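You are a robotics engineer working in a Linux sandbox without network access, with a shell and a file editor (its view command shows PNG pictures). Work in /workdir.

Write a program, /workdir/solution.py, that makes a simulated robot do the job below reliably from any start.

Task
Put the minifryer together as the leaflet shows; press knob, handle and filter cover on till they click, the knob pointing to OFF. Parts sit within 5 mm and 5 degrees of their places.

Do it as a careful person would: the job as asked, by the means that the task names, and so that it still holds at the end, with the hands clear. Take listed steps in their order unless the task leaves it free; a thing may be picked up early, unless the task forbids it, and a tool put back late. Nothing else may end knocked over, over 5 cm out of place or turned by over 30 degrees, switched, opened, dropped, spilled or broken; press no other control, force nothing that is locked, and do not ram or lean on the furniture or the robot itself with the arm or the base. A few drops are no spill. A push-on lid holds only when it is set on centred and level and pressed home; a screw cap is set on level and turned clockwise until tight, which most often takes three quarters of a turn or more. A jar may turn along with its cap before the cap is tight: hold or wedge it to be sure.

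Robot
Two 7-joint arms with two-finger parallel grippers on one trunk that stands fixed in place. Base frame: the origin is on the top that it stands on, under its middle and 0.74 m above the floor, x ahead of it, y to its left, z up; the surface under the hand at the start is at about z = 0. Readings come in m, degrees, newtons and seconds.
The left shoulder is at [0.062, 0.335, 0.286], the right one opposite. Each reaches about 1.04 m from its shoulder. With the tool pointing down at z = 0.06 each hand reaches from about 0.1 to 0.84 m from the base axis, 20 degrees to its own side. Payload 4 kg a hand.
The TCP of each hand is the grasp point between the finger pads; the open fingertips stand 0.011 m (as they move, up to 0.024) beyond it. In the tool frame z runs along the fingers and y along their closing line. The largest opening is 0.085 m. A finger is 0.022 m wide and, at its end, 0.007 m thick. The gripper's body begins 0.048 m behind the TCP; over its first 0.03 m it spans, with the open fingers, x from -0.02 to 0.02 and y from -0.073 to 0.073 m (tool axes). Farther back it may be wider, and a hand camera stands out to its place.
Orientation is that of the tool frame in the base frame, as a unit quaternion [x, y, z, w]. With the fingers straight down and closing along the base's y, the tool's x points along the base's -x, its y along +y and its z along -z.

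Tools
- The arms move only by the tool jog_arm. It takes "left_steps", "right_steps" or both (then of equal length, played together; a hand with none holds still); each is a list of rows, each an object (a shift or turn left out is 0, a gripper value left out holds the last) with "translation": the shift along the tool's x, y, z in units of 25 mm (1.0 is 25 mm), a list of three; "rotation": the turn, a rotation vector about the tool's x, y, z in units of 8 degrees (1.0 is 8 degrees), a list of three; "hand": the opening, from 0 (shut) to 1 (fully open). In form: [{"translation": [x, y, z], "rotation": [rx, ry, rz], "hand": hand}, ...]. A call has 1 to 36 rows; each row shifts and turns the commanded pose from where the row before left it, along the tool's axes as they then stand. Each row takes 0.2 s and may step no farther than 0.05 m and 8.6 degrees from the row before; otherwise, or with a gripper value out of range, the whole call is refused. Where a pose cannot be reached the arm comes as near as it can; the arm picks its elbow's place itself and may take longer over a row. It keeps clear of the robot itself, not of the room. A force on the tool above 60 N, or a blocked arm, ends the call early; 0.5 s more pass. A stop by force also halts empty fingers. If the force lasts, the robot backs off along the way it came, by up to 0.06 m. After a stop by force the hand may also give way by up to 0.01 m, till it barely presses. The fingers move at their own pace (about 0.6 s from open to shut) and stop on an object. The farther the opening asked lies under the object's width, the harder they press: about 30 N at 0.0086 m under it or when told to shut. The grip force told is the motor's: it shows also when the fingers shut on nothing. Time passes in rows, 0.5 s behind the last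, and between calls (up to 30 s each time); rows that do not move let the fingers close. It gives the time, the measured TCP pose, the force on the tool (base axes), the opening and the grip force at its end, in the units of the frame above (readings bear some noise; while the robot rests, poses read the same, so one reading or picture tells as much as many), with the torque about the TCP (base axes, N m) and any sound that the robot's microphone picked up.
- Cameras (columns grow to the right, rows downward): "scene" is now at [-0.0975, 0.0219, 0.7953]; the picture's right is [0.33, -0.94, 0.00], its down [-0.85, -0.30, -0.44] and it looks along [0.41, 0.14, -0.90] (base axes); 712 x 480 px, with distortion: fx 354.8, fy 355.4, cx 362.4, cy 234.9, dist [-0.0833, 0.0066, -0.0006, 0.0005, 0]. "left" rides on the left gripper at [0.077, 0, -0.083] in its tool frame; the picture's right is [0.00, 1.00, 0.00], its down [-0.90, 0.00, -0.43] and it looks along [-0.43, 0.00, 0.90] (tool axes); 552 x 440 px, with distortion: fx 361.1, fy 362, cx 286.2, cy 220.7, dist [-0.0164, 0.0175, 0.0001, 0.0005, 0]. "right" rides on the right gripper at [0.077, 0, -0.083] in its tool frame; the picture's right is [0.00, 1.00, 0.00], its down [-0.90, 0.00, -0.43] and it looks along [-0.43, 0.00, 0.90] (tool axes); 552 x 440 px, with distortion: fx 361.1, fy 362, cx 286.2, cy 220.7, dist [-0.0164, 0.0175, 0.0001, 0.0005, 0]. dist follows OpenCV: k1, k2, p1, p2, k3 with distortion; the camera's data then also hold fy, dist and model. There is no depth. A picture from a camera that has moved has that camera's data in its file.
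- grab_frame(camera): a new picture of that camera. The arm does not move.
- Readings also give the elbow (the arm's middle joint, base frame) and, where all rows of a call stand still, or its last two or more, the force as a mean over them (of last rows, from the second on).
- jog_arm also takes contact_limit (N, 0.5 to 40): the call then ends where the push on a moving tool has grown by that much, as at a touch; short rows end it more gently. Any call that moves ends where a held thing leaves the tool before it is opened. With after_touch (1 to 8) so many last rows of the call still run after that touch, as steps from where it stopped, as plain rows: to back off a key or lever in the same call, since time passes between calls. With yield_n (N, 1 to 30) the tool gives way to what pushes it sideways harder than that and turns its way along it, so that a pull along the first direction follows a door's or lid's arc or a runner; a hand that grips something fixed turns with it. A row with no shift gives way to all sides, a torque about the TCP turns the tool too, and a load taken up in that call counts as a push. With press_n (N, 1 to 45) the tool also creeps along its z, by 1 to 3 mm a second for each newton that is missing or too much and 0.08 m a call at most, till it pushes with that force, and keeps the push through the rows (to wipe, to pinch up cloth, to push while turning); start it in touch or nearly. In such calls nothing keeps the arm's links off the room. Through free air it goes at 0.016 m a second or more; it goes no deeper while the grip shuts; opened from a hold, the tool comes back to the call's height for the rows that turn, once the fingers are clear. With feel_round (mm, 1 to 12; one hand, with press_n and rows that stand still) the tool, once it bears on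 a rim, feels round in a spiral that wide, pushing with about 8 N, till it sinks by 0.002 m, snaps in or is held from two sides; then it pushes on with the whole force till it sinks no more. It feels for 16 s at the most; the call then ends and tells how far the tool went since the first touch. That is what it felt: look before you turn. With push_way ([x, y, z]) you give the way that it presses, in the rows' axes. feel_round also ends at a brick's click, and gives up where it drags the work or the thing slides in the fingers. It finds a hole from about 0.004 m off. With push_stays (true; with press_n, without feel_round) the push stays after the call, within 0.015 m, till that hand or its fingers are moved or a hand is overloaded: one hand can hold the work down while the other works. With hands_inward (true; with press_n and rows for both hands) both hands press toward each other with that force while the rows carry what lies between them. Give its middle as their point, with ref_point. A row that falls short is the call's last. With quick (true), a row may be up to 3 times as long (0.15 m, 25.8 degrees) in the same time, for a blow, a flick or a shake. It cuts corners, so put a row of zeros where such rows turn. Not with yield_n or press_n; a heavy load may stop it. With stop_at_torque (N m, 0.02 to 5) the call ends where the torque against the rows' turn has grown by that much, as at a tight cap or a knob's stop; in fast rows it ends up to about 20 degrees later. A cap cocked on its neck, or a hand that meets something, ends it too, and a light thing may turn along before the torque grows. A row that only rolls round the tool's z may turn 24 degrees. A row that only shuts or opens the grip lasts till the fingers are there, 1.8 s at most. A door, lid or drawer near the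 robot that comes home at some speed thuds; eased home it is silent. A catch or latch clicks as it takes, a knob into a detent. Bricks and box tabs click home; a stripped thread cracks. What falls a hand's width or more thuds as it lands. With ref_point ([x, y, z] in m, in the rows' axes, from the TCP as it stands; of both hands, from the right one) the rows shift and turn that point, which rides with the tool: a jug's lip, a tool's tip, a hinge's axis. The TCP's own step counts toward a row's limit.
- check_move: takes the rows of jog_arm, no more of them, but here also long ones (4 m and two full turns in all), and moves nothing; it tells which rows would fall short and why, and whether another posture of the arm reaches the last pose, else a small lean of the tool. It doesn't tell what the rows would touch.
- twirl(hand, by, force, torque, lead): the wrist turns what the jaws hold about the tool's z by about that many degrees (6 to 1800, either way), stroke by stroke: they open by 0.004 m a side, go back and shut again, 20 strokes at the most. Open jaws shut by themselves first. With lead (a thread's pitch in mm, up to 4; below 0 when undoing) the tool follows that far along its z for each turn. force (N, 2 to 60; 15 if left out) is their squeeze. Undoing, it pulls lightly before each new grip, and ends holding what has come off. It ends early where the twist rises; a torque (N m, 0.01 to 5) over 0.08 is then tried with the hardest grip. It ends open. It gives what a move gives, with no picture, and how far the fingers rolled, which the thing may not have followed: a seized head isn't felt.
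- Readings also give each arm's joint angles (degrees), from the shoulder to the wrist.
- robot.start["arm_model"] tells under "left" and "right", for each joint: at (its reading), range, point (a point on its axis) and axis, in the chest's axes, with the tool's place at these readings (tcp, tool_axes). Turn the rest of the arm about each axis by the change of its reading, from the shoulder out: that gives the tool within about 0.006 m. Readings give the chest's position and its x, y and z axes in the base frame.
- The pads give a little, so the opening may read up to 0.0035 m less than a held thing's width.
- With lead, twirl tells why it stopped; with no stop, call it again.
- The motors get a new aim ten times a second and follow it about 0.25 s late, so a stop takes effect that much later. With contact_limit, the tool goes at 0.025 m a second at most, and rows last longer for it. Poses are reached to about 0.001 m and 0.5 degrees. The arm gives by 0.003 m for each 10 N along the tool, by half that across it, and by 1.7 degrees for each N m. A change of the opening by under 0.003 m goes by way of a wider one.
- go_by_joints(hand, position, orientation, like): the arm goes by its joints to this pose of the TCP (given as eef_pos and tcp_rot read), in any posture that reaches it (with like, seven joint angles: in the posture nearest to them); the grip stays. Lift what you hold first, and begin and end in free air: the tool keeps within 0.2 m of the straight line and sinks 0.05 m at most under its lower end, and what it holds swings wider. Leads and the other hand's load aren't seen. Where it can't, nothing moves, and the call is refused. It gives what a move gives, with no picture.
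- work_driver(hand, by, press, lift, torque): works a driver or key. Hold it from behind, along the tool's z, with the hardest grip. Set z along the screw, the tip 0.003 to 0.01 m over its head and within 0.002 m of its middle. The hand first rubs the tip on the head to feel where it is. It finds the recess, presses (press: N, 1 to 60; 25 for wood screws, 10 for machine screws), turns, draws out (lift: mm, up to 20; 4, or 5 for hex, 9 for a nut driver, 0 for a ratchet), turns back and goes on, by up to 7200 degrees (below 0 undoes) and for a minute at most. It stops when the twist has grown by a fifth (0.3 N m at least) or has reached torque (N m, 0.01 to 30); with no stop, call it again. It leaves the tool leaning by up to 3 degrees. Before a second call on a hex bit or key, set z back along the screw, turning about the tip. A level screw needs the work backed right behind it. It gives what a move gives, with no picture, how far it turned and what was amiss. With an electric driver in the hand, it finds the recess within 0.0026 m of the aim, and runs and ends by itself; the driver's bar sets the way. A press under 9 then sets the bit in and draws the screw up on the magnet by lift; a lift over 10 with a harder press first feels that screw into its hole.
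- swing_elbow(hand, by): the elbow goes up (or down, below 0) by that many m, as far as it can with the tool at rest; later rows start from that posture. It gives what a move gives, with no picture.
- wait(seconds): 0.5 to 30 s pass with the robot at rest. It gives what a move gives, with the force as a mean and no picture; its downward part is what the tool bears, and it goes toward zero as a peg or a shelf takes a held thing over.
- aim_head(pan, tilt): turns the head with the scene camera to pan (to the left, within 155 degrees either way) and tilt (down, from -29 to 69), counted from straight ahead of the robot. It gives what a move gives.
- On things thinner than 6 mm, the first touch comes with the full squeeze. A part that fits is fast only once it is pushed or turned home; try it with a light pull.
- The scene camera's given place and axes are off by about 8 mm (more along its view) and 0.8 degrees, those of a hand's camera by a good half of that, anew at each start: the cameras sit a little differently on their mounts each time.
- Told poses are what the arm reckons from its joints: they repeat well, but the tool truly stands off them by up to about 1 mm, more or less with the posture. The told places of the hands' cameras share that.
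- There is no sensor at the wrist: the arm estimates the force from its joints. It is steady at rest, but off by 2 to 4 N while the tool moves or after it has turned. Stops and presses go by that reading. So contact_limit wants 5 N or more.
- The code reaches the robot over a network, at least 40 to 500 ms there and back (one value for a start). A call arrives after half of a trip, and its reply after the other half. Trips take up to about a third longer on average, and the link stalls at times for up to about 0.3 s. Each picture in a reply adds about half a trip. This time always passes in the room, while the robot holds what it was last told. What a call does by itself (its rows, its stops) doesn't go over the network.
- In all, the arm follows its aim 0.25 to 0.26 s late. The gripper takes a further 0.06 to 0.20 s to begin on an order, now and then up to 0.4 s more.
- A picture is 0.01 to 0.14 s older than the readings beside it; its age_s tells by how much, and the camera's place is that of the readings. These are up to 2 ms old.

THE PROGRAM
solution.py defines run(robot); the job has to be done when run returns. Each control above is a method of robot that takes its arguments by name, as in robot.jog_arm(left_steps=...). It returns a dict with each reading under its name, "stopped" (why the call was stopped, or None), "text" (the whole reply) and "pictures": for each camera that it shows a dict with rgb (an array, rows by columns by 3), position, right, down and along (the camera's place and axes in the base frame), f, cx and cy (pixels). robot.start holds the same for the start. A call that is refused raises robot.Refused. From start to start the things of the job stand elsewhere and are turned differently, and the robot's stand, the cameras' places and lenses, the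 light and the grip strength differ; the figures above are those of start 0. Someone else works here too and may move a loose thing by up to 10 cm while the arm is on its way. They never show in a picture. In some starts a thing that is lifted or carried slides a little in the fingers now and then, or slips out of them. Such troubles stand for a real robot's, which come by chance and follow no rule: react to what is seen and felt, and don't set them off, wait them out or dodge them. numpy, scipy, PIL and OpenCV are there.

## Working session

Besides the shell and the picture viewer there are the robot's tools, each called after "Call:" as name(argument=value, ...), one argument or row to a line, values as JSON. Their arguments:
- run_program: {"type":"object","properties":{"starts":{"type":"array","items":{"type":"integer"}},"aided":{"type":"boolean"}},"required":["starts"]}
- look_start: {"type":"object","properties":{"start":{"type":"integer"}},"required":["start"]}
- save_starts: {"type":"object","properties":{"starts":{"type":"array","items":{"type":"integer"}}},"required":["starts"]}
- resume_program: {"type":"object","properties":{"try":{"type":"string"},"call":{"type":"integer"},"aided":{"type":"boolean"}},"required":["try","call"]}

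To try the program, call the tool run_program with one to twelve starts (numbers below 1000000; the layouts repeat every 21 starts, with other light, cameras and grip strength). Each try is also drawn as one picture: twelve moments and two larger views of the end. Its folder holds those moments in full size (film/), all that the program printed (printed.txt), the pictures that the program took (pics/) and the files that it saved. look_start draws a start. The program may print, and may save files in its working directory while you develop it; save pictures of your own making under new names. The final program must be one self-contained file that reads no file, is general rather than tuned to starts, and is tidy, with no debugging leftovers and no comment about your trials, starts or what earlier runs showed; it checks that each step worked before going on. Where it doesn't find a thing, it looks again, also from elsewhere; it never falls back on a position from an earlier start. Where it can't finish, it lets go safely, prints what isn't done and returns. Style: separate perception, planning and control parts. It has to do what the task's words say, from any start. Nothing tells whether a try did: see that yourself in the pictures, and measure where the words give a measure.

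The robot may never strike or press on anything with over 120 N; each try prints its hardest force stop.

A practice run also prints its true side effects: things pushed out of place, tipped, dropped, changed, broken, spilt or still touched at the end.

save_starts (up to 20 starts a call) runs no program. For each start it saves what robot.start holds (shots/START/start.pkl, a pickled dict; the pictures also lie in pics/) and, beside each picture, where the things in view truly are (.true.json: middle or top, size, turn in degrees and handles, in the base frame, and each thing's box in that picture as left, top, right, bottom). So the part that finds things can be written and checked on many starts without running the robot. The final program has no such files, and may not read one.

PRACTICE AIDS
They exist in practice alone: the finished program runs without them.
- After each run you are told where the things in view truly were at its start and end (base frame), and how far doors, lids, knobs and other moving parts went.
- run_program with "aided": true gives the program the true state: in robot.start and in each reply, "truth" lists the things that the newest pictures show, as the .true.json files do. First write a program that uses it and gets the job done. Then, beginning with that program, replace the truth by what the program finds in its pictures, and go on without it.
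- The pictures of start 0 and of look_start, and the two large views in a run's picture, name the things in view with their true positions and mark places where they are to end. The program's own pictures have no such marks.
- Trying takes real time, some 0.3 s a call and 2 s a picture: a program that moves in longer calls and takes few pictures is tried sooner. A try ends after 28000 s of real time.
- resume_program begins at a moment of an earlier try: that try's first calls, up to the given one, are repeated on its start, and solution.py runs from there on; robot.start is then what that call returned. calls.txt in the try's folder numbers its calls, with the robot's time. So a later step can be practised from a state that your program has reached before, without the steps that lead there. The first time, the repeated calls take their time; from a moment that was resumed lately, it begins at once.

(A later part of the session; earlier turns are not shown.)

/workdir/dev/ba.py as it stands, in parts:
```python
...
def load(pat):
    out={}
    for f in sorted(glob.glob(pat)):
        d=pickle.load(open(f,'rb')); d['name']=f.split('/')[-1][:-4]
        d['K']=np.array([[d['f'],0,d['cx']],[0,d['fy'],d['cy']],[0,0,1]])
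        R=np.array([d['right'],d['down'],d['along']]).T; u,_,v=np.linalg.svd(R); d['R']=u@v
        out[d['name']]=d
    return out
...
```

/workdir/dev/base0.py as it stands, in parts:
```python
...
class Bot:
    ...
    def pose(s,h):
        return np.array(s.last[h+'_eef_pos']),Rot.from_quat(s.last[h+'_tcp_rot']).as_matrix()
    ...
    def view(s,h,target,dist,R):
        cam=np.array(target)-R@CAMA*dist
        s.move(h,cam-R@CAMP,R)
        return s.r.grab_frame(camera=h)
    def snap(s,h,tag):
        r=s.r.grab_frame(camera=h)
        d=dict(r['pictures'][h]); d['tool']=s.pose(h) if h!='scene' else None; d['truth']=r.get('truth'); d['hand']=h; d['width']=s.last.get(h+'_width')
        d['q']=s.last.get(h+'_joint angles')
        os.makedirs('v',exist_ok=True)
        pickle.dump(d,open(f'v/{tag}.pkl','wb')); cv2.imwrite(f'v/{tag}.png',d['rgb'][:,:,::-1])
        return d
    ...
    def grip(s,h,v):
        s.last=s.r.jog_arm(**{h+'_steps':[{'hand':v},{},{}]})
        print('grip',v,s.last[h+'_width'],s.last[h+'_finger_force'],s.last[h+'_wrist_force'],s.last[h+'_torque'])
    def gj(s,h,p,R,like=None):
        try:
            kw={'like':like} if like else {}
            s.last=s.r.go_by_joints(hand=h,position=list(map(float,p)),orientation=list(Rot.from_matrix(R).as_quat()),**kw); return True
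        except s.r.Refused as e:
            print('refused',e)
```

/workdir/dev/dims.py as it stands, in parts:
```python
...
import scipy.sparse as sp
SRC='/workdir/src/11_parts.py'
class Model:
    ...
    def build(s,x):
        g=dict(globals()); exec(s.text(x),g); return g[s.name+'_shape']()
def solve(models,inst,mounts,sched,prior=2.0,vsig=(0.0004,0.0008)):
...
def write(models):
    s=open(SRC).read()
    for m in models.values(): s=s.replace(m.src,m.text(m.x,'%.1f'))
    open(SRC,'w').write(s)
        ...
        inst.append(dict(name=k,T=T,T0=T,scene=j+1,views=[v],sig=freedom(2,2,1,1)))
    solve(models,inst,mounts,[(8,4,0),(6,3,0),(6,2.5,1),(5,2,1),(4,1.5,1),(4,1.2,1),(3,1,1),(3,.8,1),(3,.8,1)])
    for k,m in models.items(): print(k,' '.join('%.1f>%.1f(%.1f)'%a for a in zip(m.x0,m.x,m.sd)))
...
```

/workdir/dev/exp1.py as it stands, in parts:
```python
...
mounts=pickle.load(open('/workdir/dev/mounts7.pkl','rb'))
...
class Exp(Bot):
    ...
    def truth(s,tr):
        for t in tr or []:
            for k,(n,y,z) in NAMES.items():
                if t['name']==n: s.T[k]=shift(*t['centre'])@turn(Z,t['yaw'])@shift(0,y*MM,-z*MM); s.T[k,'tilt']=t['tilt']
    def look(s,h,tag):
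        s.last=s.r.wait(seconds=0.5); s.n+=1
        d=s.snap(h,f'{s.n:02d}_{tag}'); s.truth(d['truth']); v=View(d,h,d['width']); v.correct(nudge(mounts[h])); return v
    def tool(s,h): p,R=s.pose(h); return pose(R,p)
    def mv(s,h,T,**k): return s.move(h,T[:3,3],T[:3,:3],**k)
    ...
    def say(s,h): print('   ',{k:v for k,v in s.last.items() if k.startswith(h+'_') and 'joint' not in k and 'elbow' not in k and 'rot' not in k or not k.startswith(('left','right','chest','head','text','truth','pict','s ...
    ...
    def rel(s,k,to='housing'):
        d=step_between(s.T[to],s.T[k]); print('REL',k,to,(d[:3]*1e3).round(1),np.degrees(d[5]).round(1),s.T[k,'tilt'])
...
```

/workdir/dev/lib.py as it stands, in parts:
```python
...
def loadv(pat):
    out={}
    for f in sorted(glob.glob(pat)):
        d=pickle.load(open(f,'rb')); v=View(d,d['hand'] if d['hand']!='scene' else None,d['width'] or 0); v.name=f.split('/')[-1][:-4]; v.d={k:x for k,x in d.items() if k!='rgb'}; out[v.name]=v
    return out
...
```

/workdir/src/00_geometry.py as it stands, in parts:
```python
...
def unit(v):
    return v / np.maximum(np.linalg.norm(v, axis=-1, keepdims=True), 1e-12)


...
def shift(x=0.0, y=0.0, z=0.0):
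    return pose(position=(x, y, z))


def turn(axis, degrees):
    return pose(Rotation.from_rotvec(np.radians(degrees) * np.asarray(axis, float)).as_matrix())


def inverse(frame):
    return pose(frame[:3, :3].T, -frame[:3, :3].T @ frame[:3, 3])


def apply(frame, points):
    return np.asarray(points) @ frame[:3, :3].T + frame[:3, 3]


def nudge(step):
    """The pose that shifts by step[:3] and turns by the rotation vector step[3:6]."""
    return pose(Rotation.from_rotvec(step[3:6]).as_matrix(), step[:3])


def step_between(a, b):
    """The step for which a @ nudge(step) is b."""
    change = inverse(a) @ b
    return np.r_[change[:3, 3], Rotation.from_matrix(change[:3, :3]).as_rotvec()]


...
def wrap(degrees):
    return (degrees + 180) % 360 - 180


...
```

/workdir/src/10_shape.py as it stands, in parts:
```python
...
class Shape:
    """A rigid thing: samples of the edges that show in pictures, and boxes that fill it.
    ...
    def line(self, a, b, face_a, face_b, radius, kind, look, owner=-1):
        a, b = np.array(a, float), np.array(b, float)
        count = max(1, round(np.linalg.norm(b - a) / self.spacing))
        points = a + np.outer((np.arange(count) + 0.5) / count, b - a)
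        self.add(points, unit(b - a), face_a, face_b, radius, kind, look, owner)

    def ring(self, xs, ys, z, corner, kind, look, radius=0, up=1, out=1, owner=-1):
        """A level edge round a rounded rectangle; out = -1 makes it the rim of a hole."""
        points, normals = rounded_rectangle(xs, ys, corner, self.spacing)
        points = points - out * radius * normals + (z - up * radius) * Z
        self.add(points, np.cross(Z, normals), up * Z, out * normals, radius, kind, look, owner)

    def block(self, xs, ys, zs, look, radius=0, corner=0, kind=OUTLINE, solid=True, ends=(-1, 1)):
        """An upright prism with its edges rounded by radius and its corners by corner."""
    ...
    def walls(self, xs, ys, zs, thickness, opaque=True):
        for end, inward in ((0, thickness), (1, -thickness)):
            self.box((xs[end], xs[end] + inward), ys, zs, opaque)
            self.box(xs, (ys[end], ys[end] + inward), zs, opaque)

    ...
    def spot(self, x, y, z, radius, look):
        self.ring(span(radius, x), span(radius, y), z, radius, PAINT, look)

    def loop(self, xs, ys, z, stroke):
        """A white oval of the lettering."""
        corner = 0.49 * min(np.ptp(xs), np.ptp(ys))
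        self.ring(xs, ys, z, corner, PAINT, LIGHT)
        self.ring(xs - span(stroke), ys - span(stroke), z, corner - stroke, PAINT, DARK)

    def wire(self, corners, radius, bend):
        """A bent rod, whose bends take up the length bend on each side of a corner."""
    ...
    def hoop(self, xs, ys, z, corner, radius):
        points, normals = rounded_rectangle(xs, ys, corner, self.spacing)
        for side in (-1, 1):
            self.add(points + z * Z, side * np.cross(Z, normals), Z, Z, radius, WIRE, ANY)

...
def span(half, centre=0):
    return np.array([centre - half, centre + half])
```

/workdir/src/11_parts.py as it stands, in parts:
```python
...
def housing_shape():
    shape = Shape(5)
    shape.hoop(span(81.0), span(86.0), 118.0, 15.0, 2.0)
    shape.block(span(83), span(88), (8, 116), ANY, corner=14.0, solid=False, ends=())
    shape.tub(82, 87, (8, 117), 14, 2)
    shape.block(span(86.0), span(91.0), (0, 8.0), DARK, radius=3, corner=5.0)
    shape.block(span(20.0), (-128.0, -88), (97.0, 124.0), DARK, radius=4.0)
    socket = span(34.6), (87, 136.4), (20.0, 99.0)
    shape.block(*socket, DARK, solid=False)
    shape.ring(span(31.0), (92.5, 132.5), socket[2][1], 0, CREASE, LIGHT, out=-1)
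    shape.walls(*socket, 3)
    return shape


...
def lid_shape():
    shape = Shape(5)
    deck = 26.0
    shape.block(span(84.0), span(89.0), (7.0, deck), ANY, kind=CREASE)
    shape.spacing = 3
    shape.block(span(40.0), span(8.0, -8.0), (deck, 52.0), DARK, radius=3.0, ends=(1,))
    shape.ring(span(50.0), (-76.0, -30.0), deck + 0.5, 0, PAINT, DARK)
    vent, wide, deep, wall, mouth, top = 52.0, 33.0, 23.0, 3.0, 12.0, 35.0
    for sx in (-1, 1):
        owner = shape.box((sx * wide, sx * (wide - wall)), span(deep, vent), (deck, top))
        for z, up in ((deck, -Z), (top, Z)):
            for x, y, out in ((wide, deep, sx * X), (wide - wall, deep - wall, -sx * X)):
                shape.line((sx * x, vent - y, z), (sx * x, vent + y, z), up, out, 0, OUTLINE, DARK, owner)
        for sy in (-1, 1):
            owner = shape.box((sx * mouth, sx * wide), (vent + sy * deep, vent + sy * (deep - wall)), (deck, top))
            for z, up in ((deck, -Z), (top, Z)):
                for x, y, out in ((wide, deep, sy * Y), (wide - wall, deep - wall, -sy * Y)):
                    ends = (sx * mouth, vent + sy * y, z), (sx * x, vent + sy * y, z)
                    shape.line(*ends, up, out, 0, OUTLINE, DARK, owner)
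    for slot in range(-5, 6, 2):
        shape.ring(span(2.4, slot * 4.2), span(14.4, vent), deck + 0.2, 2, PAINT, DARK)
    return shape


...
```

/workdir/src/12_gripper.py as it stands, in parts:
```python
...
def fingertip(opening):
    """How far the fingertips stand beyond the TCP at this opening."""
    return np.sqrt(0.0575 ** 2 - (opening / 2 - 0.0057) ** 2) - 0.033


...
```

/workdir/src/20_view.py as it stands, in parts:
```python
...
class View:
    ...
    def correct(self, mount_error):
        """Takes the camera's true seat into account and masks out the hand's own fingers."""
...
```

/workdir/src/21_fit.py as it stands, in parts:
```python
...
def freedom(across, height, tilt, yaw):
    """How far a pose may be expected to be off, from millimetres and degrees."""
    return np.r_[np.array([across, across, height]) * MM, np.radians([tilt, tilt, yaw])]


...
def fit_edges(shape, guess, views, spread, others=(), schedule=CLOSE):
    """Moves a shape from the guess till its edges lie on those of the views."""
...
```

View /tmp/a.png

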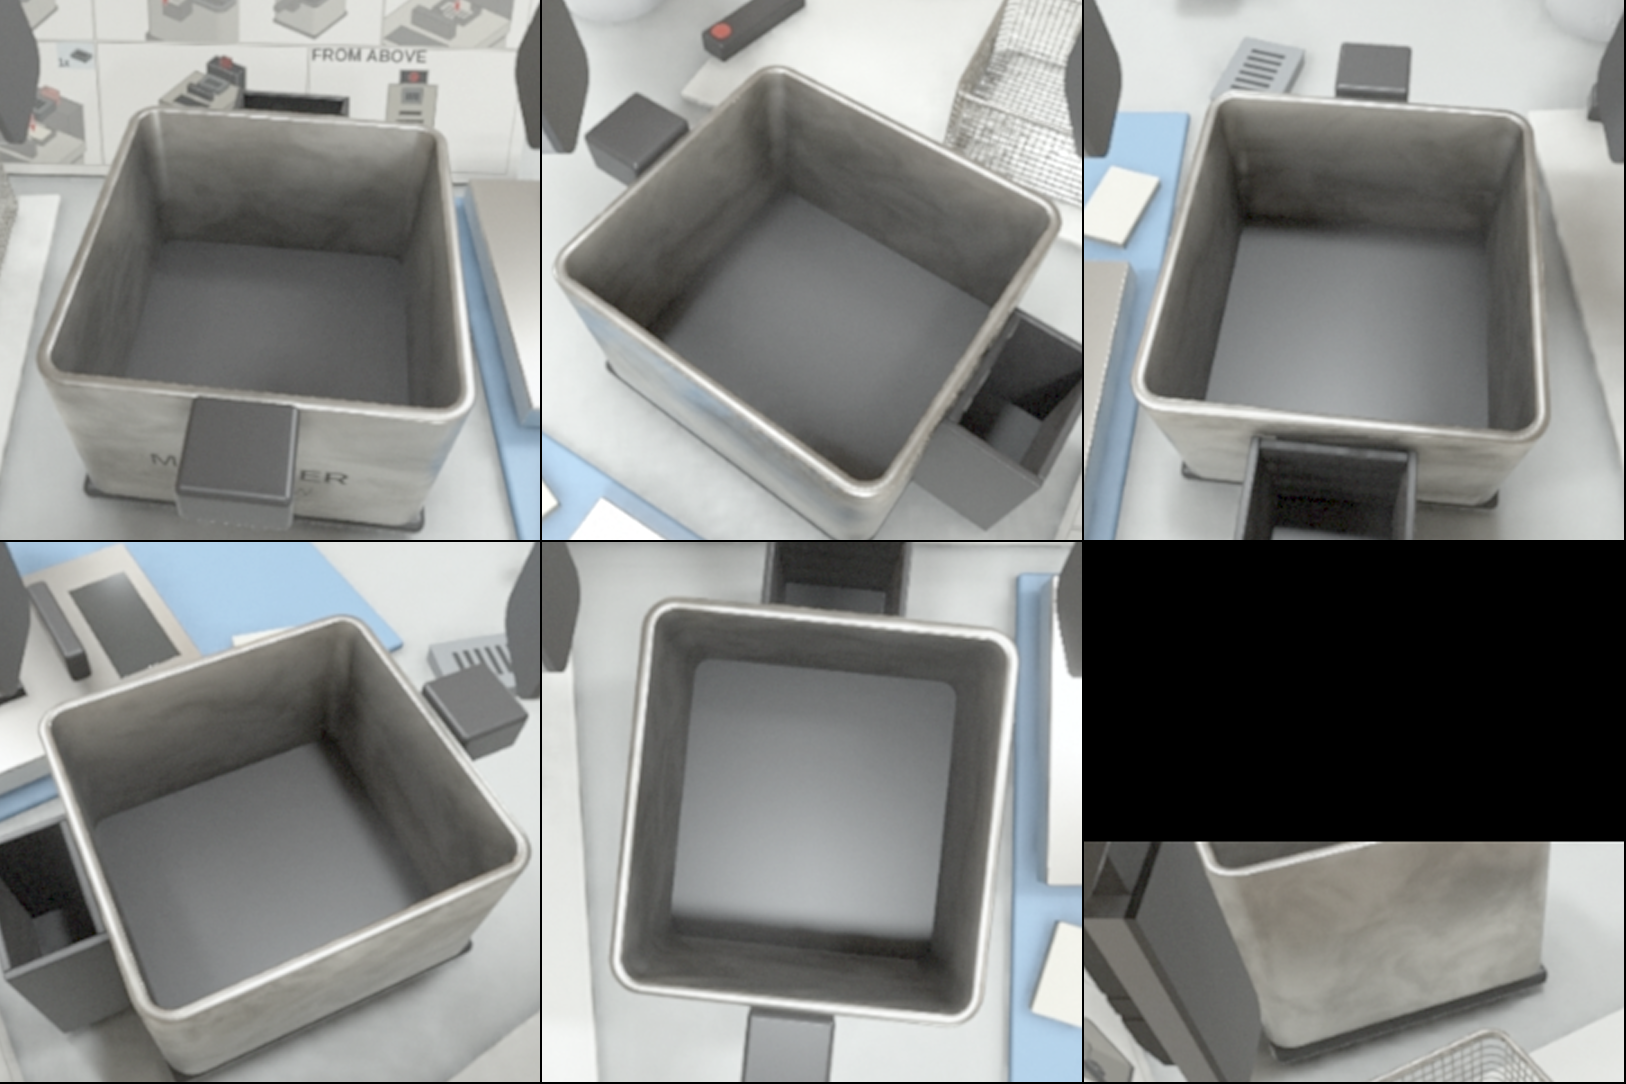

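```bash
cd /workdir && tail -16 runs/011_start7/calls.txt | tr '\n' ';'; cat > solution.py <<'E'
import sys; sys.path.insert(0,'/workdir/dev')
from exp1 import *
def run(robot):
    b=Exp(robot); h='right'; b.truth(robot.grab_frame(camera='scene')['truth']); b.look(h,'a'); b.rel('handle'); b.rel('basket')
    b.last=robot.jog_arm(right_steps=[{}]*6,press_n=20,feel_round=4); print(b.last['text']); print(b.last.keys()); b.look(h,'b'); b.rel('handle'); b.rel('basket')
    b.mv(h,shift(z=0.002)@b.tool(h)); b.look(h,'b'); b.rel('handle'); b.rel('basket'); b.say(h)
    b.grip(h,.5);b.mv(h,shift(z=0.05)@b.tool(h)); b.look(h,'b'); b.rel('handle'); b.rel('basket')
E
python - <<'E'
s=open('/workdir/src/11_parts.py').read()
s=s.replace("""    shape.hoop(span(81.0), span(86.0), 118.0, 15.0, 2.0)
    shape.block(span(83), span(88), (8, 116), ANY, corner=14.0, solid=False, ends=())
""","""    shape.hoop(span(81.3), span(86.3), 117.5, 13.0, 1.2)
    shape.ring(span(84.5), span(89.5), 119.5, 15.0, OUTLINE, DARK, radius=2.6)
    shape.block(span(83), span(88), (8, 116), ANY, corner=12.0, solid=False, ends=())
""").replace("(20.0, 99.0)","(12.0, 100.0)").replace("span(31.0), (92.5, 132.5)","span(31.0), (92.5, 133.0)")
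s=s.replace("shape.block(span(84.0), span(89.0), (7.0, deck)","shape.block(span(83.1), span(88.1), (7.0, deck)")
open('/workdir/src/11_parts.py','w').write(s)
s=open('/workdir/dev/dims.py').read()
s=s.replace("    solve(models,inst,mounts,[(8","""    def inh(f,k,G,sc):
        v=list(loadv(f).values())[0]; v.key=v.hand; v.correct(nudge(mounts[v.key])); T=v.tool@inverse(G)
        T=fit_edges(models[k].build(models[k].x),T,[v],freedom(1,.2,.3,1),schedule=WIDE).frame
        inst.append(dict(name=k,T=T,T0=T,scene=sc,views=[v],sig=freedom(2,.5,.5,1)))
    def grasp(x,y,ztip,w,yaw): return shift(x*MM,y*MM,ztip*MM+fingertip(w*MM))@turn(Z,yaw)@turn(Y,180)
    inh('/workdir/runs/011_start7/v/*handle_lift.pkl','handle',grasp(0,-3,3,26,-90),20)
    inh('/workdir/runs/011_start7/v/31_basket_lift.pkl','basket',grasp(0,-74,81,22,-90),21)
    inh('/workdir/runs/009_start7/v/*filter_lift.pkl','filter',grasp(0,0,2,37,0),22)
    inh('/workdir/runs/008_start7/v/*knob_lift.pkl','knob',grasp(0,0,11,12,0),23)
    A=list(loadv('/workdir/runs/012_start7/v/[as]*.pkl').values()); H=inst[0]['T']
    for v in A: v.key=v.hand
    for k,p in (('housing',(0,0,0)),('pan',(-.6,.4,21)),('head',(.7,113.5,28)),('basket',(-1.6,-6.3,35)),('knob',(.5,113,175))):
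        T=H@shift(*np.array(p)*MM); inst.append(dict(name=k,T=T,T0=T,scene=30,views=A,sig=freedom(1,.5,.4,1)))
    solve(models,inst,mounts,[(8""").replace("[(8,4,0),(6,3,0),(6,2.5,1),(5,2,1),(4,1.5,1)","[(6,2.5,0),(5,1.5,0),(4,1.5,1),(4,1.5,1)")
open('/workdir/dev/dims.py','w').write(s)
E
python dev/dims.py | sed 's/([0-9.]*)//g' | cut -c1-600
```

```text
242 424.2 s wait;243 424.4 s grab_frame;244 425.5 s jog_arm;245 428.2 s jog_arm;246 429.5 s wait;247 429.7 s grab_frame;248 432.1 s jog_arm;249 433.4 s wait;250 433.6 s grab_frame;251 435.9 s jog_arm;252 438.3 s jog_arm;253 439.5 s wait;254 439.7 s grab_frame;255 441.2 s jog_arm;256 442.4 s wait;257 442.6 s grab_frame;housing 5993 inl 0.76 rms 0.72
pan 3365 inl 0.88 rms 0.38
head 8252 inl 0.78 rms 0.61
basket 5401 inl 0.89 rms 0.56
lid 6977 inl 0.95 rms 0.38
filter 1741 inl 0.96 rms 0.3
knob 1232 inl 0.93 rms 0.37
handle 1300 inl 0.96 rms 0.37
cover 1810 inl 0.96 rms 0.3
left [ 1.   -0.5   4.57] [ 0.46   0.563 -0.684]
right [-4.64 -1.44 -4.96] [ 0.224  0.439 -0.21 ]
view err [0.22 0.26 0.33] [0.021 0.02  0.017]
housing 81.3>82.1 86.3>86.8 117.5>117.3 13.0>14.0 1.2>1.7 84.5>84.2 89.5>89.1 119.5>116.8 15.0>17.5 2.6>-0.8 12.0>9.4 86.0>85.0 91.0>90.3 8.0>13.9 5.0>4.6 20.0>20.0 -128.0>-127.7 97.0>95.9 124.0>123.2 4.0>5.0 34.6>34.5 136.4>136.3 12.0>5.3 100.0>100.4 31.0>31.2 92.5>91.6 133.0>133.7
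pan 84.0>83.8 89.0>88.8 98.0>98.4 100.0>99.5 22.0>22.0 73.0>72.8 78.0>77.7 11.0>11.2 75.0>72.7 80.0>80.4 2.0>3.8 13.0>15.1
head 72.0>70.8 146.0>146.0 50.0>49.6 23.0>22.7 5.0>4.8 29.0>29.0 18.0>17.8 0.0>-0.6 2.0>1.3 20.0>20.0 -45.5>-45.9 98.5>98.8 3.0>4.3 54.5>54.0 19.6>19.9 -173.0>-173.2 -65.0>-64.3 -86.0>-86.3 3.0>2.5 3.0>2.8 154.0>154.1 40.2>40.4 -11.2>-11.2 0.5>0.4 3.0>2.7 1.2>1.2 0.3>0.3 -36.0>-35.6 -29.8>-29.9 -3.0>-2.9 3.4>3.2 1.3>1.3 -29.2>-28.9 -24.2>-23.9 1.3>1.3 -3.0>-2.6 3.2>3.0 3.2>3.0 2.2>2.0 0.4>0.3 -0.6>-0.7 21.0>20.8 22.6>22.7 -3.7>-3.4 3.5>3.4 24.5>24.7 29.6>29.5 -1.3>-1.2 3.7>3.7 1.3>1.5 30.2>30.4 35.3>35.2 -3.8>-3.4 3.7>3.7 1.4>1.5 19.2>19.1 23.0>22.8 12.0>12.2 17.4>17.1 1.0>1.3
basket 63.5>62.5 63.5>62.6 60.0>61.0 11.5>10.5 1.5>0.9 11.0>10.8 -62.8>-62.2 -122.0>-121.3 89.0>90.1 91.0>91.3 2.0>2.1 7.0>6.9 5.0>5.1 -108.2>-107.5 103.0>103.5 1.5>2.0
lid 26.0>25.9 83.1>83.1 88.1>88.1 7.0>6.6 40.0>39.9 8.0>8.0 -8.0>-8.0 52.0>52.1 3.0>4.3 50.0>50.1 -76.0>-76.0 -30.0>-29.9 0.5>0.6 52.0>51.9 33.0>33.0 23.0>23.1 3.0>3.1 12.0>12.0 35.0>35.5 2.4>2.5 4.2>4.2 14.4>14.2 0.2>0.4
filter 28.5>28.2 18.5>18.1 9.0>8.5
knob 16.0>16.0 10.0>10.3 22.0>22.3 1.0>1.2 15.0>15.0 6.0>5.9 1.5>2.5 -14.0>-13.5 -2.0>-1.9 1.2>1.2 0.1>-0.2
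handle 17.5>17.8 13.0>12.8 -85.0>-84.6 12.0>11.7 2.0>2.5 0.5>0.7 7.5>6.9
cover 13.0>13.0 36.0>35.9 26.0>25.9 36.0>36.0 26.0>26.0 3.0>2.9 2.4>2.6 4.2>4.2 14.4>14.4 0.2>0.7
housing [-0.8 -0.3  0.1] [-0.16  0.25 -0.04]
pan [-0.4  0.3  0. ] [-0.06  0.    0.25]
head [1.3 0.5 0. ] [-0.09 -0.04 -0.16]
basket [-0.2  0.5  0. ] [ 0.01  0.08 -0.07]
lid [-0.9  0.1  0. ] [0.06 0.1  0.11]
filter [-0.2 -0.5  0.1] [-0.08 -0.02 -0.27]
knob [ 0.6 -0.7  0. ] [ 0.07 -0.01  0.02]
handle [-0.1  0.2 -0.3] [ 0.08 -0.09 -0.21]
cover [-0.2 -0.7 -0.4] [-0.09  0.06  0.04]
head [-0.3  0.6 -1.1] [ 0.32  0.19 -0.  ]
head [-0.2  0.8 -1.1] [ 0.39  0.13 -0.  ]
head [ 0.4  0.6 -1.3] [ 0.3  -0.04  0.  ]
lid [-0.5  0.1 -1.5] [ 0.06 -0.06  0.04]
knob [-0.  -0.2 -0.5] [-0.01 -0.36  0.06]
cover [ 0.6 -0.1 -1.7] [ 0.05 -0.22  0.12]
handle [-0.2  1.   0.2] [-0.37 -0.02  0.01]
basket [0.2 0.8 0.5] [ 0.28 -0.36  0.09]
filter [-0.2 -0.2 -0.1] [ 0.19 -0.16  0.14]
knob [-0.5 -0.2  0.1] [-0.02 -0.12  0.09]
housing [0.5 0.3 2.2] [ 0.24 -0.4   0.14]
pan [ 0.6 -0.4  0.1] [ 0.03 -0.15  0.3 ]
head [-0.1  1.2  0.9] [ 0.87  0.06 -0.17]
basket [ 0.7 -0.3 -0.6] [-0.26 -0.17 -0.09]
knob [ 0.4 -0.7 -0.1] [ 0.86 -0.02 -1.06]
```

Call:
resume_program(
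  try="011_start7",
  call=246,
  aided=true,
)

```text
start 7: the program ran to its end; ended at 447 s after 13 calls; force stops 0; side effects: none; picture: runs/013_start7/film.png
truly, at the start (base frame, m): minifryer housing middle [0.392, 0.118, 0.062], turned -95.0 degrees; oil pan middle [0.239, 0.54, 0.058], turned 109.0 degrees; control head middle [0.489, -0.317, 0.085], turned 12.0 degrees; small fry basket middle [0.447, 0.386, 0.06], turned -176.0 degrees; minifryer lid middle [0.435, -0.101, 0.034], turned -90.0 degrees; grease filter middle [0.29, -0.041, 0.013], turned 164.0 degrees; heat knob middle [0.355, -0.331, 0.019], turned 97.0 degrees; basket handle middle [0.202, 0.34, 0.017], turned 168.0 degrees; filter cover middle [0.159, 0.043, 0.007], turned 163.0 degrees; minifryer leaflet middle [0.65, 0.145, 0.133], turned -90.0 degrees; blue prep board middle [0.365, -0.171, 0.004], turned -90.0 degrees; white prep board middle [0.35, 0.41, 0.004], turned -86.0 degrees
truly, at the end (base frame, m): minifryer housing middle [0.392, 0.118, 0.062], turned -95.0 degrees; oil pan middle [0.387, 0.119, 0.071], turned 85.0 degrees; control head middle [0.425, 0.114, 0.105], turned -95.0 degrees; small fry basket middle [0.35, 0.122, 0.086], turned -95.0 degrees; minifryer lid middle [0.435, -0.101, 0.034], turned -90.0 degrees; grease filter middle [0.29, -0.041, 0.013], turned 164.0 degrees; heat knob middle [0.5, 0.108, 0.187], turned -96.0 degrees; basket handle middle [0.234, 0.131, 0.136], turned -94.0 degrees; filter cover middle [0.159, 0.043, 0.007], turned 163.0 degrees; white prep board middle [0.35, 0.41, 0.004], turned -86.0 degrees; blue prep board middle [0.365, -0.171, 0.004], turned -90.0 degrees; minifryer leaflet middle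 [0.65, 0.145, 0.133], turned -90.0 degrees
REL handle housing [   0.7 -111.5  139. ] 1.0 0
REL basket housing [-1.6 -6.3 34. ] 0.0 0
t: 439.0
left_eef_pos: [0.3502, 0.6199, 0.4002]
left_tcp_rot: [0.001, 1.0, 0.0, 0.0]
left_wrist_force: [1.0, -1.9, 2.8]
left_mean force: [1.15, -1.98, 2.87]
left_torque: [-0.06, -0.2, 0.0]
left_width: 0.0424
left_finger_force: 0.2
left_joint angles: [-24.1, 13.7, 28.7, 74.9, -6.5, 93.0, -128.1]
left_elbow: [0.151, 0.3771, 0.6939]
right_eef_pos: [0.2676, 0.1287, 0.1535]
right_tcp_rot: [0.999, -0.041, -0.002, 0.005]
right_wrist_force: [-0.9, -0.9, 1.4]
right_mean force: [-0.07, -1.45, 8.36]
right_torque: [-0.21, 0.09, -0.03]
right_width: 0.026
right_finger_force: 22.8
right_joint angles: [37.4, 45.3, -50.9, 86.1, 36.7, 67.0, -99.6]
right_elbow: [0.2998, -0.1558, 0.5851]
right joints allow a turn about the tool's z of: [150.0, -300.0]
the right tool went since the first touch: [-0.0049, 0.0001, -0.0119]
chest position: [0.0, -0.0, 0.2858]
chest axes: [[1.0, 0.0, 0.0], [0.0, 1.0, 0.0], [0.0, 0.0, 1.0]]
head pan, tilt: [14.3, 58.4]
heard: snap
stopped in row 6 (right hand): it sank and bears again, or is held from two sides; the commanded pose is now the measured one
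dict_keys(['stopped', 'text', 't', 'left_eef_pos', 'left_tcp_rot', 'left_wrist_force', 'left_mean force', 'left_torque', 'left_width', 'left_finger_force', 'left_joint angles', 'left_elbow', 'right_eef_pos', 'right_tcp_rot', 'right_wrist_force', 'right_mean force', 'right_torque', 'right_width', 'right_finger_force', 'right_joint angles', 'right_elbow', "right joints allow a turn about the tool's z of", 'the right tool went since the first touch', 'chest position', 'chest axes', 'head pan, tilt', 'heard', 'stopped in row 6 (right hand)', 'truth', 'pictures'])
REL handle housing [   0.7 -116.5  127. ] 0.0 0
REL basket housing [ 0.6 -8.1 35. ] 0.0 0
REL handle housing [   0.7 -116.5  128. ] 0.0 0
REL basket housing [ 0.7 -9.1 36. ] 0.0 0
    {'t': 442.8, 'right_eef_pos': [0.2677, 0.1289, 0.1547], 'right_wrist_force': [-0.3, 0.1, -3.1], 'right_mean force': [-0.23, 0.31, -2.92], 'right_torque': [-0.24, 0.12, -0.02], 'right_width': 0.026, 'right_finger_force': 22.3}
grip 0.5 0.0424 0.1 [-0.1, 0.2, -1.0] [-0.19, 0.09, 0.01]
REL handle housing [   0.2 -117.5  127. ] 1.0 0
REL basket housing [-0.3 -9.2 34. ] 0.0 0
```

```bash
cd /workdir && cat > /tmp/t.py <<'E'
import sys; sys.path.insert(0,'/workdir/dev')
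from lib import *
for r in ('008','009'):
  for n,v in loadv(f'runs/{r}_start7/v/[0-9]*.pkl').items():
    T=pose(v.d['tool'][1],v.d['tool'][0]); s=step_between(T,v.tool)
    if r=='008' or int(n[:2])>24: print(n,v.hand,((v.tool-T)[:3,3]*1e3).round(1),(s[:3]*1e3).round(1),np.degrees(s[3:]).round(2),v.d['age_s'])
E
python /tmp/t.py
```

```text
01_head_pre right [-0.2  0.5  0.2] [ 0.   0.5 -0.2] [-0.   -0.01  0.04] 0.045
02_head_grip right [0.1 0.3 0.5] [-0.2  0.3 -0.5] [-0.04 -0.02 -0.  ] 0.038
03_head_lift right [0.1 0.6 0.5] [-0.3  0.6 -0.4] [ 0.02  0.02 -0.  ] 0.034
04_head_hover right [0.  0.5 0.5] [ 0.5  0.  -0.5] [-0.05  0.03  0.02] 0.022
05_head_touch right [0.  0.5 0.4] [ 0.5 -0.  -0.4] [-0.14  0.01 -0.01] 0.023
06_head_done right [0.  0.5 0.2] [ 0.5 -0.  -0.2] [-0.13  0.   -0.02] 0.031
07_head_far right [-0.1  0.4  0.4] [ 0.4 -0.1 -0.4] [-0.13  0.01 -0.01] 0.027
08_knob_pre right [0.1 0.6 0.4] [-0.6 -0.2 -0.4] [0.08 0.01 0.02] 0.046
09_knob_grip right [-0.1  0.6  0.3] [-0.7  0.  -0.3] [ 0.03 -0.01  0.02] 0.024
10_knob_lift right [0.2 0.6 0.4] [-0.6 -0.2 -0.4] [0.05 0.01 0.02] 0.019
11_knob_hover right [-0.   0.5  0.4] [ 0.5 -0.  -0.4] [-0.    0.02 -0.08] 0.018
12_knob_touch right [0.1 0.7 0.5] [ 0.7  0.  -0.5] [-0.02  0.03 -0.05] 0.024
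13_knob_press right [0.1 0.6 0.5] [ 0.6  0.  -0.5] [ 0.06 -0.05 -0.07] 0.027
14_knob_done right [0.4 0.3 0.4] [ 0.4  0.4 -0.4] [-0.01  0.03 -0.03] 0.033
15_knob_far right [-0.1  0.6  0.6] [ 0.6 -0.2 -0.6] [-0.01  0.03 -0.  ] 0.021
25_filter_lift right [-0.1  0.5  0.1] [-0.2 -0.5 -0.1] [-0.04  0.02 -0.  ] 0.039
26_filter_hover right [-0.   0.4  0.5] [ 0.4 -0.1 -0.5] [-0.06  0.06 -0.09] 0.026
27_filter_touch right [0.1 0.7 0.5] [ 0.7  0.1 -0.5] [-0.01  0.04  0.  ] 0.017
28_filter_done right [-0.2  0.1  0.3] [ 0.1 -0.3 -0.3] [-0.02  0.05 -0.01] 0.048
29_filter_far right [0.  0.2 0.3] [ 0.2  0.  -0.3] [ 0.01  0.04 -0.01] 0.024
30_cover_pre right [0.2 0.7 0.3] [-0.  -0.7 -0.3] [ 0.02  0.11 -0.  ] 0.026
31_cover_grip right [-0.1  0.8  0.6] [-0.3 -0.7 -0.6] [ 0.06  0.07 -0.01] 0.036
32_cover_lift right [-0.   0.6  0.4] [-0.2 -0.5 -0.4] [0.   0.09 0.01] 0.022
33_cover_hover right [0.2 0.4 0.3] [ 0.4  0.1 -0.3] [0.05 0.05 0.02] 0.018
34_cover_touch right [-0.1  0.2  0.4] [ 0.2 -0.1 -0.4] [-0.09  0.    0.08] 0.032
35_cover_press right [-0.1  0.4  0.6] [ 0.4 -0.1 -0.6] [-0.04  0.04 -0.02] 0.038
36_cover_done right [0.1 0.4 0.4] [ 0.4  0.  -0.4] [-0.05 -0.02  0.02] 0.035
37_cover_far right [0.1 0.4 0.1] [ 0.4  0.  -0.1] [-0.04 -0.03  0.  ] 0.031
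```

```bash
cd /workdir
cat > src/11_parts.py <<'E'
# Every part stands on z = 0 of its own frame. In the finished fryer all frames are
# parallel, with +y toward the control head and -x toward its OFF mark.

def housing_shape():
    shape = Shape(5)
    shape.hoop(span(81.8), span(86.7), 117.3, 14.0, 1.7)
    shape.block(span(83), span(88), (14, 116), ANY, corner=9.5, solid=False, ends=())
    shape.tub(82, 87, (8, 117), 14, 2)
    shape.block(span(85.5), span(90.5), (0, 14.0), DARK, radius=3, corner=5.0)
    shape.spacing = 3
    shape.block(span(20.0), (-127.9, -88), (97.0, 124.0), DARK, radius=4.7)
    socket = span(34.5), (87, 136.2), (8.0, 100.0)
    shape.block(*socket, DARK, solid=False, ends=(1,))
    shape.walls(*socket, 3)
    return shape


def pan_shape():
    shape = Shape(5)
    flange = span(84.0), span(89.0), (98.8, 99.8)
    shape.block(*flange, DARK, corner=22.0, solid=False)
    shape.ring(span(72.9), span(77.9), flange[2][1], 11.2, CREASE, ANY, out=-1)
    shape.block(span(74.0), span(79.5), (0, 96), DARK, radius=4.0, corner=14.0, solid=False, ends=(-1,))
    shape.tub(83, 88, (98, 99), 22, 9)
    shape.tub(74, 79, (1, 98), 13, 1)
    shape.box(span(69), span(74), (1, 3))
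    return shape


def head_shape():
    shape = Shape(4)
    waist, top = 71.0, 146.0
    shape.block(span(49.6), span(22.7), (waist, top), DARK, radius=4.7)
    shape.block(span(29.0), span(17.8, -0.6), (0, waist), DARK, radius=1.5, ends=(-1,))
    riser, back, arm, floor = 20.0, -46.0, 98.5, 4.5
    wide, narrow, tip = 54.0, 20.0, -172.6
    half = [(riser, -20, arm), (riser, back, arm), (riser, back, floor), (wide, -64.0, floor),
            (wide, tip, floor), (narrow, tip, floor), (narrow, -86.0, floor)]
    shape.wire(half + [(-x, y, z) for x, y, z in reversed(half)], 2.5, 8)
    shape.spacing = 2
    shaft = 2.8
    shape.block(span(shaft), span(shaft), (top, 154.0), ANY, corner=shaft, ends=(1,))
    shape.spot(40.4, -11.2, top + 0.5, 2.7, RED)
    shape.spacing, ink = 1.2, top + 0.3
    shape.loop((-35.6, -29.9), (-2.9, 3.2), ink, 1.3)
    for x in (-28.9, -23.9):
        shape.ring((x, x + 1.3), (-2.6, 3.0), ink, 0, PAINT, LIGHT)
        for y, out in ((3.0, Y), (2.0, -Y), (0.3, Y), (-0.7, -Y)):
            shape.line((x + 2, y, ink), (x + 5, y, ink), Z, out, 0, PAINT, LIGHT)
    shape.ring((20.8, 22.7), (-3.4, 3.4), ink, 0, PAINT, LIGHT)
    shape.loop((24.7, 29.5), (-1.2, 3.7), ink, 1.5)
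    shape.loop((30.4, 35.2), (-3.4, 3.7), ink, 1.5)
    shape.loop((19.1, 22.8), (12.2, 17.1), ink, 1.3)
    return shape


def knob_shape():
    shape = Shape(2)
    disc, waist, top = 16.0, 10.3, 22.3
    shape.block(span(disc), span(disc), (0, waist), RED, radius=1.2, corner=disc)
    shape.block(span(15.0), span(6.0), (waist, top), RED, radius=2.5, ends=(1,))
    shape.spacing = 1
    shape.ring((-13.5, -1.9), span(1.2), top, 0, PAINT, PALE)
    return shape


def basket_shape():
    shape = Shape(4)
    shape.hoop(span(63.0), span(63.0), 60.5, 10.8, 1.0)
    shape.walls(span(64), span(64), (0, 60), 4, opaque=False)
    shape.box(span(60), span(60), (0, 2), opaque=False)
    shape.spacing = 2
    strap, root, tip, under, deck = span(10.8), -62.8, -121.8, 89.0, 91.0
    shape.block(strap, (root - 2.0, root), (64, under), ANY, ends=())
    shape.block(strap, (tip, root), (under, deck), ANY)
    shape.block(span(7.0), span(5.0, -108.0), (deck, 103.3), ANY, radius=2.0, ends=(1,))
    return shape


def handle_shape():
    shape = Shape(3)
    top = 18.0
    shape.block(span(12.8), (-84.7, 11.7), (0, top), DARK, radius=2.5)
    shape.spacing = 2
    shape.spot(0, 0, top + 0.7, 6.9, RED)
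    return shape


def lid_shape():
    shape = Shape(5)
    deck = 26.0
    shape.block(span(83.1), span(88.1), (6.7, deck), ANY, kind=CREASE)
    shape.box(span(70), span(75), (0, 6), opaque=False)
    shape.spacing = 3
    shape.block(span(40.0), span(8.0, -8.0), (deck, 52.0), DARK, radius=4.2, ends=(1,))
    shape.ring(span(50.0), (-76.0, -30.0), deck + 0.6, 0, PAINT, DARK)
    vent, wide, deep, wall, mouth, top = 52.0, 33.0, 23.0, 3.0, 12.0, 35.5
    for sx in (-1, 1):
        owner = shape.box((sx * wide, sx * (wide - wall)), span(deep, vent), (deck, top))
        for z, up in ((deck, -Z), (top, Z)):
            for x, y, out in ((wide, deep, sx * X), (wide - wall, deep - wall, -sx * X)):
                shape.line((sx * x, vent - y, z), (sx * x, vent + y, z), up, out, 0, OUTLINE, DARK, owner)
        for sy in (-1, 1):
            owner = shape.box((sx * mouth, sx * wide), (vent + sy * deep, vent + sy * (deep - wall)), (deck, top))
            for z, up in ((deck, -Z), (top, Z)):
                for x, y, out in ((wide, deep, sy * Y), (wide - wall, deep - wall, -sy * Y)):
                    ends = (sx * mouth, vent + sy * y, z), (sx * x, vent + sy * y, z)
                    shape.line(*ends, up, out, 0, OUTLINE, DARK, owner)
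    for slot in range(-5, 6, 2):
        shape.ring(span(2.5, slot * 4.2), span(14.2, vent), deck + 0.4, 2, PAINT, DARK)
    return shape


def filter_shape():
    shape = Shape(2)
    shape.block(span(28.2), span(18.2), (0, 8.6), ANY, kind=CREASE)
    return shape


def cover_shape():
    shape = Shape(3)
    top = 13.0
    shape.block(span(36.0), span(26.0), (11, top), ANY, kind=CREASE, ends=(1,))
    shape.block(span(36.0), span(26.0), (0, 11), ANY, corner=3.0, ends=(-1,))
    for slot in range(-5, 6, 2):
        shape.ring(span(2.6, slot * 4.2), span(14.4), top + 0.7, 2, PAINT, DARK)
    return shape


E
cat > src/30_arm.py <<'E'
# ======================================================================
# Planning
# ======================================================================

class Arm:
    """The kinematics of one arm, with its elbow kept upright over the line from shoulder to wrist."""

    SWIVEL = 2

    def __init__(self, model, chest):
        self.rest, self.limits = np.array(model["at"]), np.array(model["range"])
        self.points = apply(chest, model["point"])
        self.axes = unit(np.array(model["axis"]) @ chest[:3, :3].T)
        self.tool = chest @ pose(Rotation.from_matrix(np.array(model["tool_axes"]).T).as_matrix(), model["tcp"])
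        self.shoulder = np.r_[self.points[0, :2], self.points[1, 2]]

    def forward(self, joints):
        """For rows of joint angles: the tool poses, and the joints' points and axes."""
        frames = np.tile(np.eye(4), (len(joints), 1, 1))
        points, axes = [], []
        for point, axis, angles in zip(self.points, self.axes, np.radians(joints - self.rest).T):
            points.append(frames[:, :3, :3] @ point + frames[:, :3, 3])
            axes.append(frames[:, :3, :3] @ axis)
            frames[:, :3, :3] = frames[:, :3, :3] @ Rotation.from_rotvec(np.outer(angles, axis)).as_matrix()
            frames[:, :3, 3] = points[-1] - frames[:, :3, :3] @ point
        return frames @ self.tool, np.stack(points, axis=1), np.stack(axes, axis=1)

    def solve(self, tools):
        """For tool poses: the joint angles, and their margins (degrees; below 0 if out of reach)."""
        tools = np.array(tools)
        reach = tools[:, :3] @ np.append(apply(inverse(self.tool), self.points[5]), 1) - self.shoulder
        joints = np.tile([0.0, 30, 0, 85, 0, 65, 0], (len(tools), 1))
        joints[:, 0] = np.degrees(np.arctan2(reach[:, 1], reach[:, 0])) * self.axes[0, 2]
        for _ in range(25):
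            frames, points, axes = self.forward(joints)
            twist = Rotation.from_matrix(tools[:, :3, :3] @ frames[:, :3, :3].transpose(0, 2, 1)).as_rotvec()
            error = np.c_[reach + self.shoulder - points[:, 5], 0.3 * twist]
            columns = np.concatenate([np.cross(axes, points[:, 5:6] - points), 0.3 * axes], axis=2)
            columns[:, self.SWIVEL] = 0
            normal = columns @ columns.transpose(0, 2, 1) + 2e-4 * np.eye(7)
            joints = wrap(joints + np.clip(np.degrees(np.linalg.solve(normal, columns @ error[..., None])[..., 0]), -25, 25))
        room = np.minimum(joints - self.limits[:, 0], self.limits[:, 1] - joints)
        room[:, 3] = np.minimum(4 * (self.limits[3, 1] - joints[:, 3]), joints[:, 3] - 12)  # neither folded nor straight
        return joints, np.where(np.linalg.norm(error, axis=1) < 2 * MM, room.min(axis=1), -90)


E
cat > /tmp/t.py <<'E'
import sys; sys.path.insert(0,'/workdir/dev')
from lib import *
s=pickle.load(open('/workdir/shots/7/start.pkl','rb'))
ch=pose(np.array(s['chest axes']).T,s['chest position'])
for h,sg in (('left',1),('right',-1)):
    a=Arm(s['arm_model'][h],ch)
    T=[shift(.33,sg*.28,.42)@turn(Z,sg*y)@turn(Y,180-l) for y,l in((0,0),(90,15),(180,0),(-90,15),(135,10),(-135,0),(45,0))]+[shift(.195,sg*.307,z)@turn(Y,180) for z in (.1,.17,.2)]+[shift(.5,.107,z)@turn(Z,-90)@turn(Y,180) for z in (.2,.25,.3,.35)]
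    t=time.time();q,m=a.solve(T);print(time.time()-t);print(np.c_[q,m].round(0))
for i in range(21):
    s=pickle.load(open(f'/workdir/shots/{i}/start.pkl','rb')); print(i,s['left_eef_pos'],s['right_eef_pos'],s['left_elbow'],s['pictures']['scene']['position'].round(2))
E
python /tmp/t.py
```

```text
0.021534442901611328
[[  10.   -5.    0.   91.    0.   95.  170.    5.]
 [  26.   -2.    0.   90.   14.   99.   66.   18.]
 [  10.   -5.    0.   91.    0.   95.  -10.   22.]
 [  -7.   -6.    0.   93.  -15.   94.  -84.   23.]
 [  16.    1.    0.   86.    5.  102.   30.   15.]
 [  10.   -5.    0.   91.    0.   95.  -55.   22.]
 [  10.   -5.    0.   91.    0.   95.  125.   22.]
 [   9.    4.    0.  156.    0.   20.  171.  -44.]
 [   9.  -12.    0.  146.    0.   46.  171.   -4.]
 [   9.  -17.    0.  141.    0.   55.  171.    4.]
 [  27.   30.    0.   86.    0.   64. -117.   53.]
 [  27.   28.    0.   81.    0.   72. -117.   45.]
 [  27.   26.    0.   74.    0.   80. -117.   37.]
 [  27.   25.    0.   66.    0.   89. -117.   28.]]
0.01846623420715332
[[ 10.  -5.   0.  91.   0.  95. 170.   5.]
 [ 25.  -2.   0.  90.  14.  99.  66.  18.]
 [ 10.  -5.   0.  91.   0.  95. -10.  22.]
 [ -7.  -6.   0.  93. -15.  94. -84.  23.]
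 [ 16.   1.   0.  86.   5. 102.  30.  15.]
 [ 10.  -5.   0.  91.   0.  95. -55.  22.]
 [ 10.  -5.   0.  91.   0.  95. 125.  22.]
 [  9.   4.   0. 156.  -0.  20. 171. -44.]
 [  9. -12.   0. 146.   0.  46. 171.  -4.]
 [  9. -17.   0. 142.   0.  55. 171.   4.]
 [ 45.  48.   0.  53.  -0.  79.  45.  38.]
 [ 45.  47.   0.  46.  -0.  87.  45.  30.]
 [ 45.  47.   0.  36.  -0.  97.  45.  20.]
 [ 45.  50.   0.  20.  -0. 109.  45.   8.]]
0 [0.4549, 0.0667, 0.3803] [0.4617, -0.2871, 0.3246] [0.2189, 0.2729, 0.671] [-0.1   0.02  0.8 ]
1 [0.456, -0.0566, 0.378] [0.3814, -0.5767, 0.3674] [0.2341, 0.158, 0.6279] [-0.09 -0.01  0.8 ]
2 [0.4403, 0.1326, 0.3388] [0.4991, -0.215, 0.291] [0.1919, 0.322, 0.6851] [-0.1   0.02  0.79]
3 [0.4185, 0.191, 0.2959] [0.4314, -0.1598, 0.3354] [0.165, 0.3559, 0.692] [-0.09  0.02  0.8 ]
4 [0.3642, 0.0938, 0.3443] [0.4018, -0.3659, 0.3237] [0.134, 0.3029, 0.6991] [-0.1   0.02  0.79]
5 [0.453, 0.078, 0.3677] [0.4893, -0.2362, 0.3122] [0.2099, 0.2779, 0.6752] [-0.09  0.02  0.8 ]
6 [0.4158, 0.1982, 0.2949] [0.4221, -0.1822, 0.3374] [0.153, 0.3449, 0.6959] [-0.09  0.03  0.8 ]
7 [0.4388, 0.1377, 0.3418] [0.3972, -0.2317, 0.3743] [0.1969, 0.336, 0.684] [-0.09  0.02  0.8 ]
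8 [0.3525, 0.13, 0.3687] [0.3942, -0.2369, 0.3779] [0.1089, 0.3271, 0.704] [-0.09  0.02  0.8 ]
9 [0.416, 0.1963, 0.3546] [0.4251, -0.1759, 0.3554] [0.212, 0.4351, 0.6638] [-0.1   0.02  0.8 ]
10 [0.5415, -0.0422, 0.2992] [0.4178, -0.5536, 0.3691] [0.308, 0.1671, 0.5842] [-0.09 -0.02  0.8 ]
11 [0.5434, -0.0099, 0.2999] [0.3485, -0.5212, 0.3497] [0.3121, 0.203, 0.598] [-0.1  -0.03  0.8 ]
12 [0.3641, 0.0945, 0.3737] [0.4533, -0.2999, 0.31] [0.1289, 0.303, 0.6999] [-0.09  0.02  0.8 ]
13 [0.4273, 0.1698, 0.3409] [0.4302, -0.1628, 0.3303] [0.1711, 0.347, 0.6909] [-0.1   0.04  0.8 ]
14 [0.3855, 0.2516, 0.372] [0.4427, -0.1245, 0.336] [0.194, 0.499, 0.6469] [-0.09  0.02  0.8 ]
15 [0.3675, 0.081, 0.3743] [0.4983, -0.218, 0.2785] [0.132, 0.289, 0.6979] [-0.1   0.02  0.79]
16 [0.4515, 0.0873, 0.3179] [0.4176, -0.192, 0.3507] [0.212, 0.2851, 0.676] [-0.09  0.03  0.8 ]
17 [0.3838, 0.2541, 0.379] [0.4402, -0.1339, 0.3037] [0.1909, 0.5001, 0.6481] [-0.09  0.03  0.8 ]
18 [0.4133, 0.2013, 0.2823] [0.4221, -0.1817, 0.346] [0.1569, 0.352, 0.6949] [-0.09  0.03  0.8 ]
19 [0.412, 0.2048, 0.3386] [0.367, -0.0835, 0.345] [0.1301, 0.335, 0.701] [-0.09  0.01  0.8 ]
20 [0.4594, 0.0155, 0.3836] [0.3543, -0.2936, 0.3606] [0.2251, 0.2211, 0.6572] [-0.09  0.01  0.8 ]
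```

```bash
cd /workdir && df -h /workdir | tail -1 && du -sh runs && cat > solution.py <<'E'
import sys; sys.path.insert(0,'/workdir/dev')
from exp1 import *
TOUR=[(.36,.30,.42,80,15),(.40,.10,.40,30,-5),(.33,.15,.42,-90,0),(.36,.25,.42,180,-10),(.48,.32,.40,125,15)]
def run(robot):
    b=Exp(robot); s=robot.start; ch=pose(np.array(s['chest axes']).T,s['chest position'])
    def go(h,i):
        sg=1 if h=='left' else -1; x,y,z,a,l=TOUR[i]
        T=shift(x,sg*y,z)@turn(Z,sg*a)@turn(Y,180-l); q,m=Arm(s['arm_model'][h],ch).solve([T])
        b.gj(h,T[:3,3],T[:3,:3],like=q[0].tolist())
        if b.last['stopped']: print(b.last['stopped'])
        e=abs(np.array(b.last[h+'_joint angles'])-q[0]).max()
        if e>10: print(h,i,q[0].round(),b.last[h+'_joint angles'])
        b.last=robot.wait(seconds=0.5); b.snap(h,f'{h}{i}')
    go('left',0);go('right',0); b.snap('scene','scene0')
    for h in ('left','right'):
        for i in range(1,5): go(h,i)
    pickle.dump({k:v for k,v in s.items() if k!='pictures'},open('start.pkl','wb'))
E
```

```text
/dev/vda        252G  2.0G   80G   3% /
387M	runs
```

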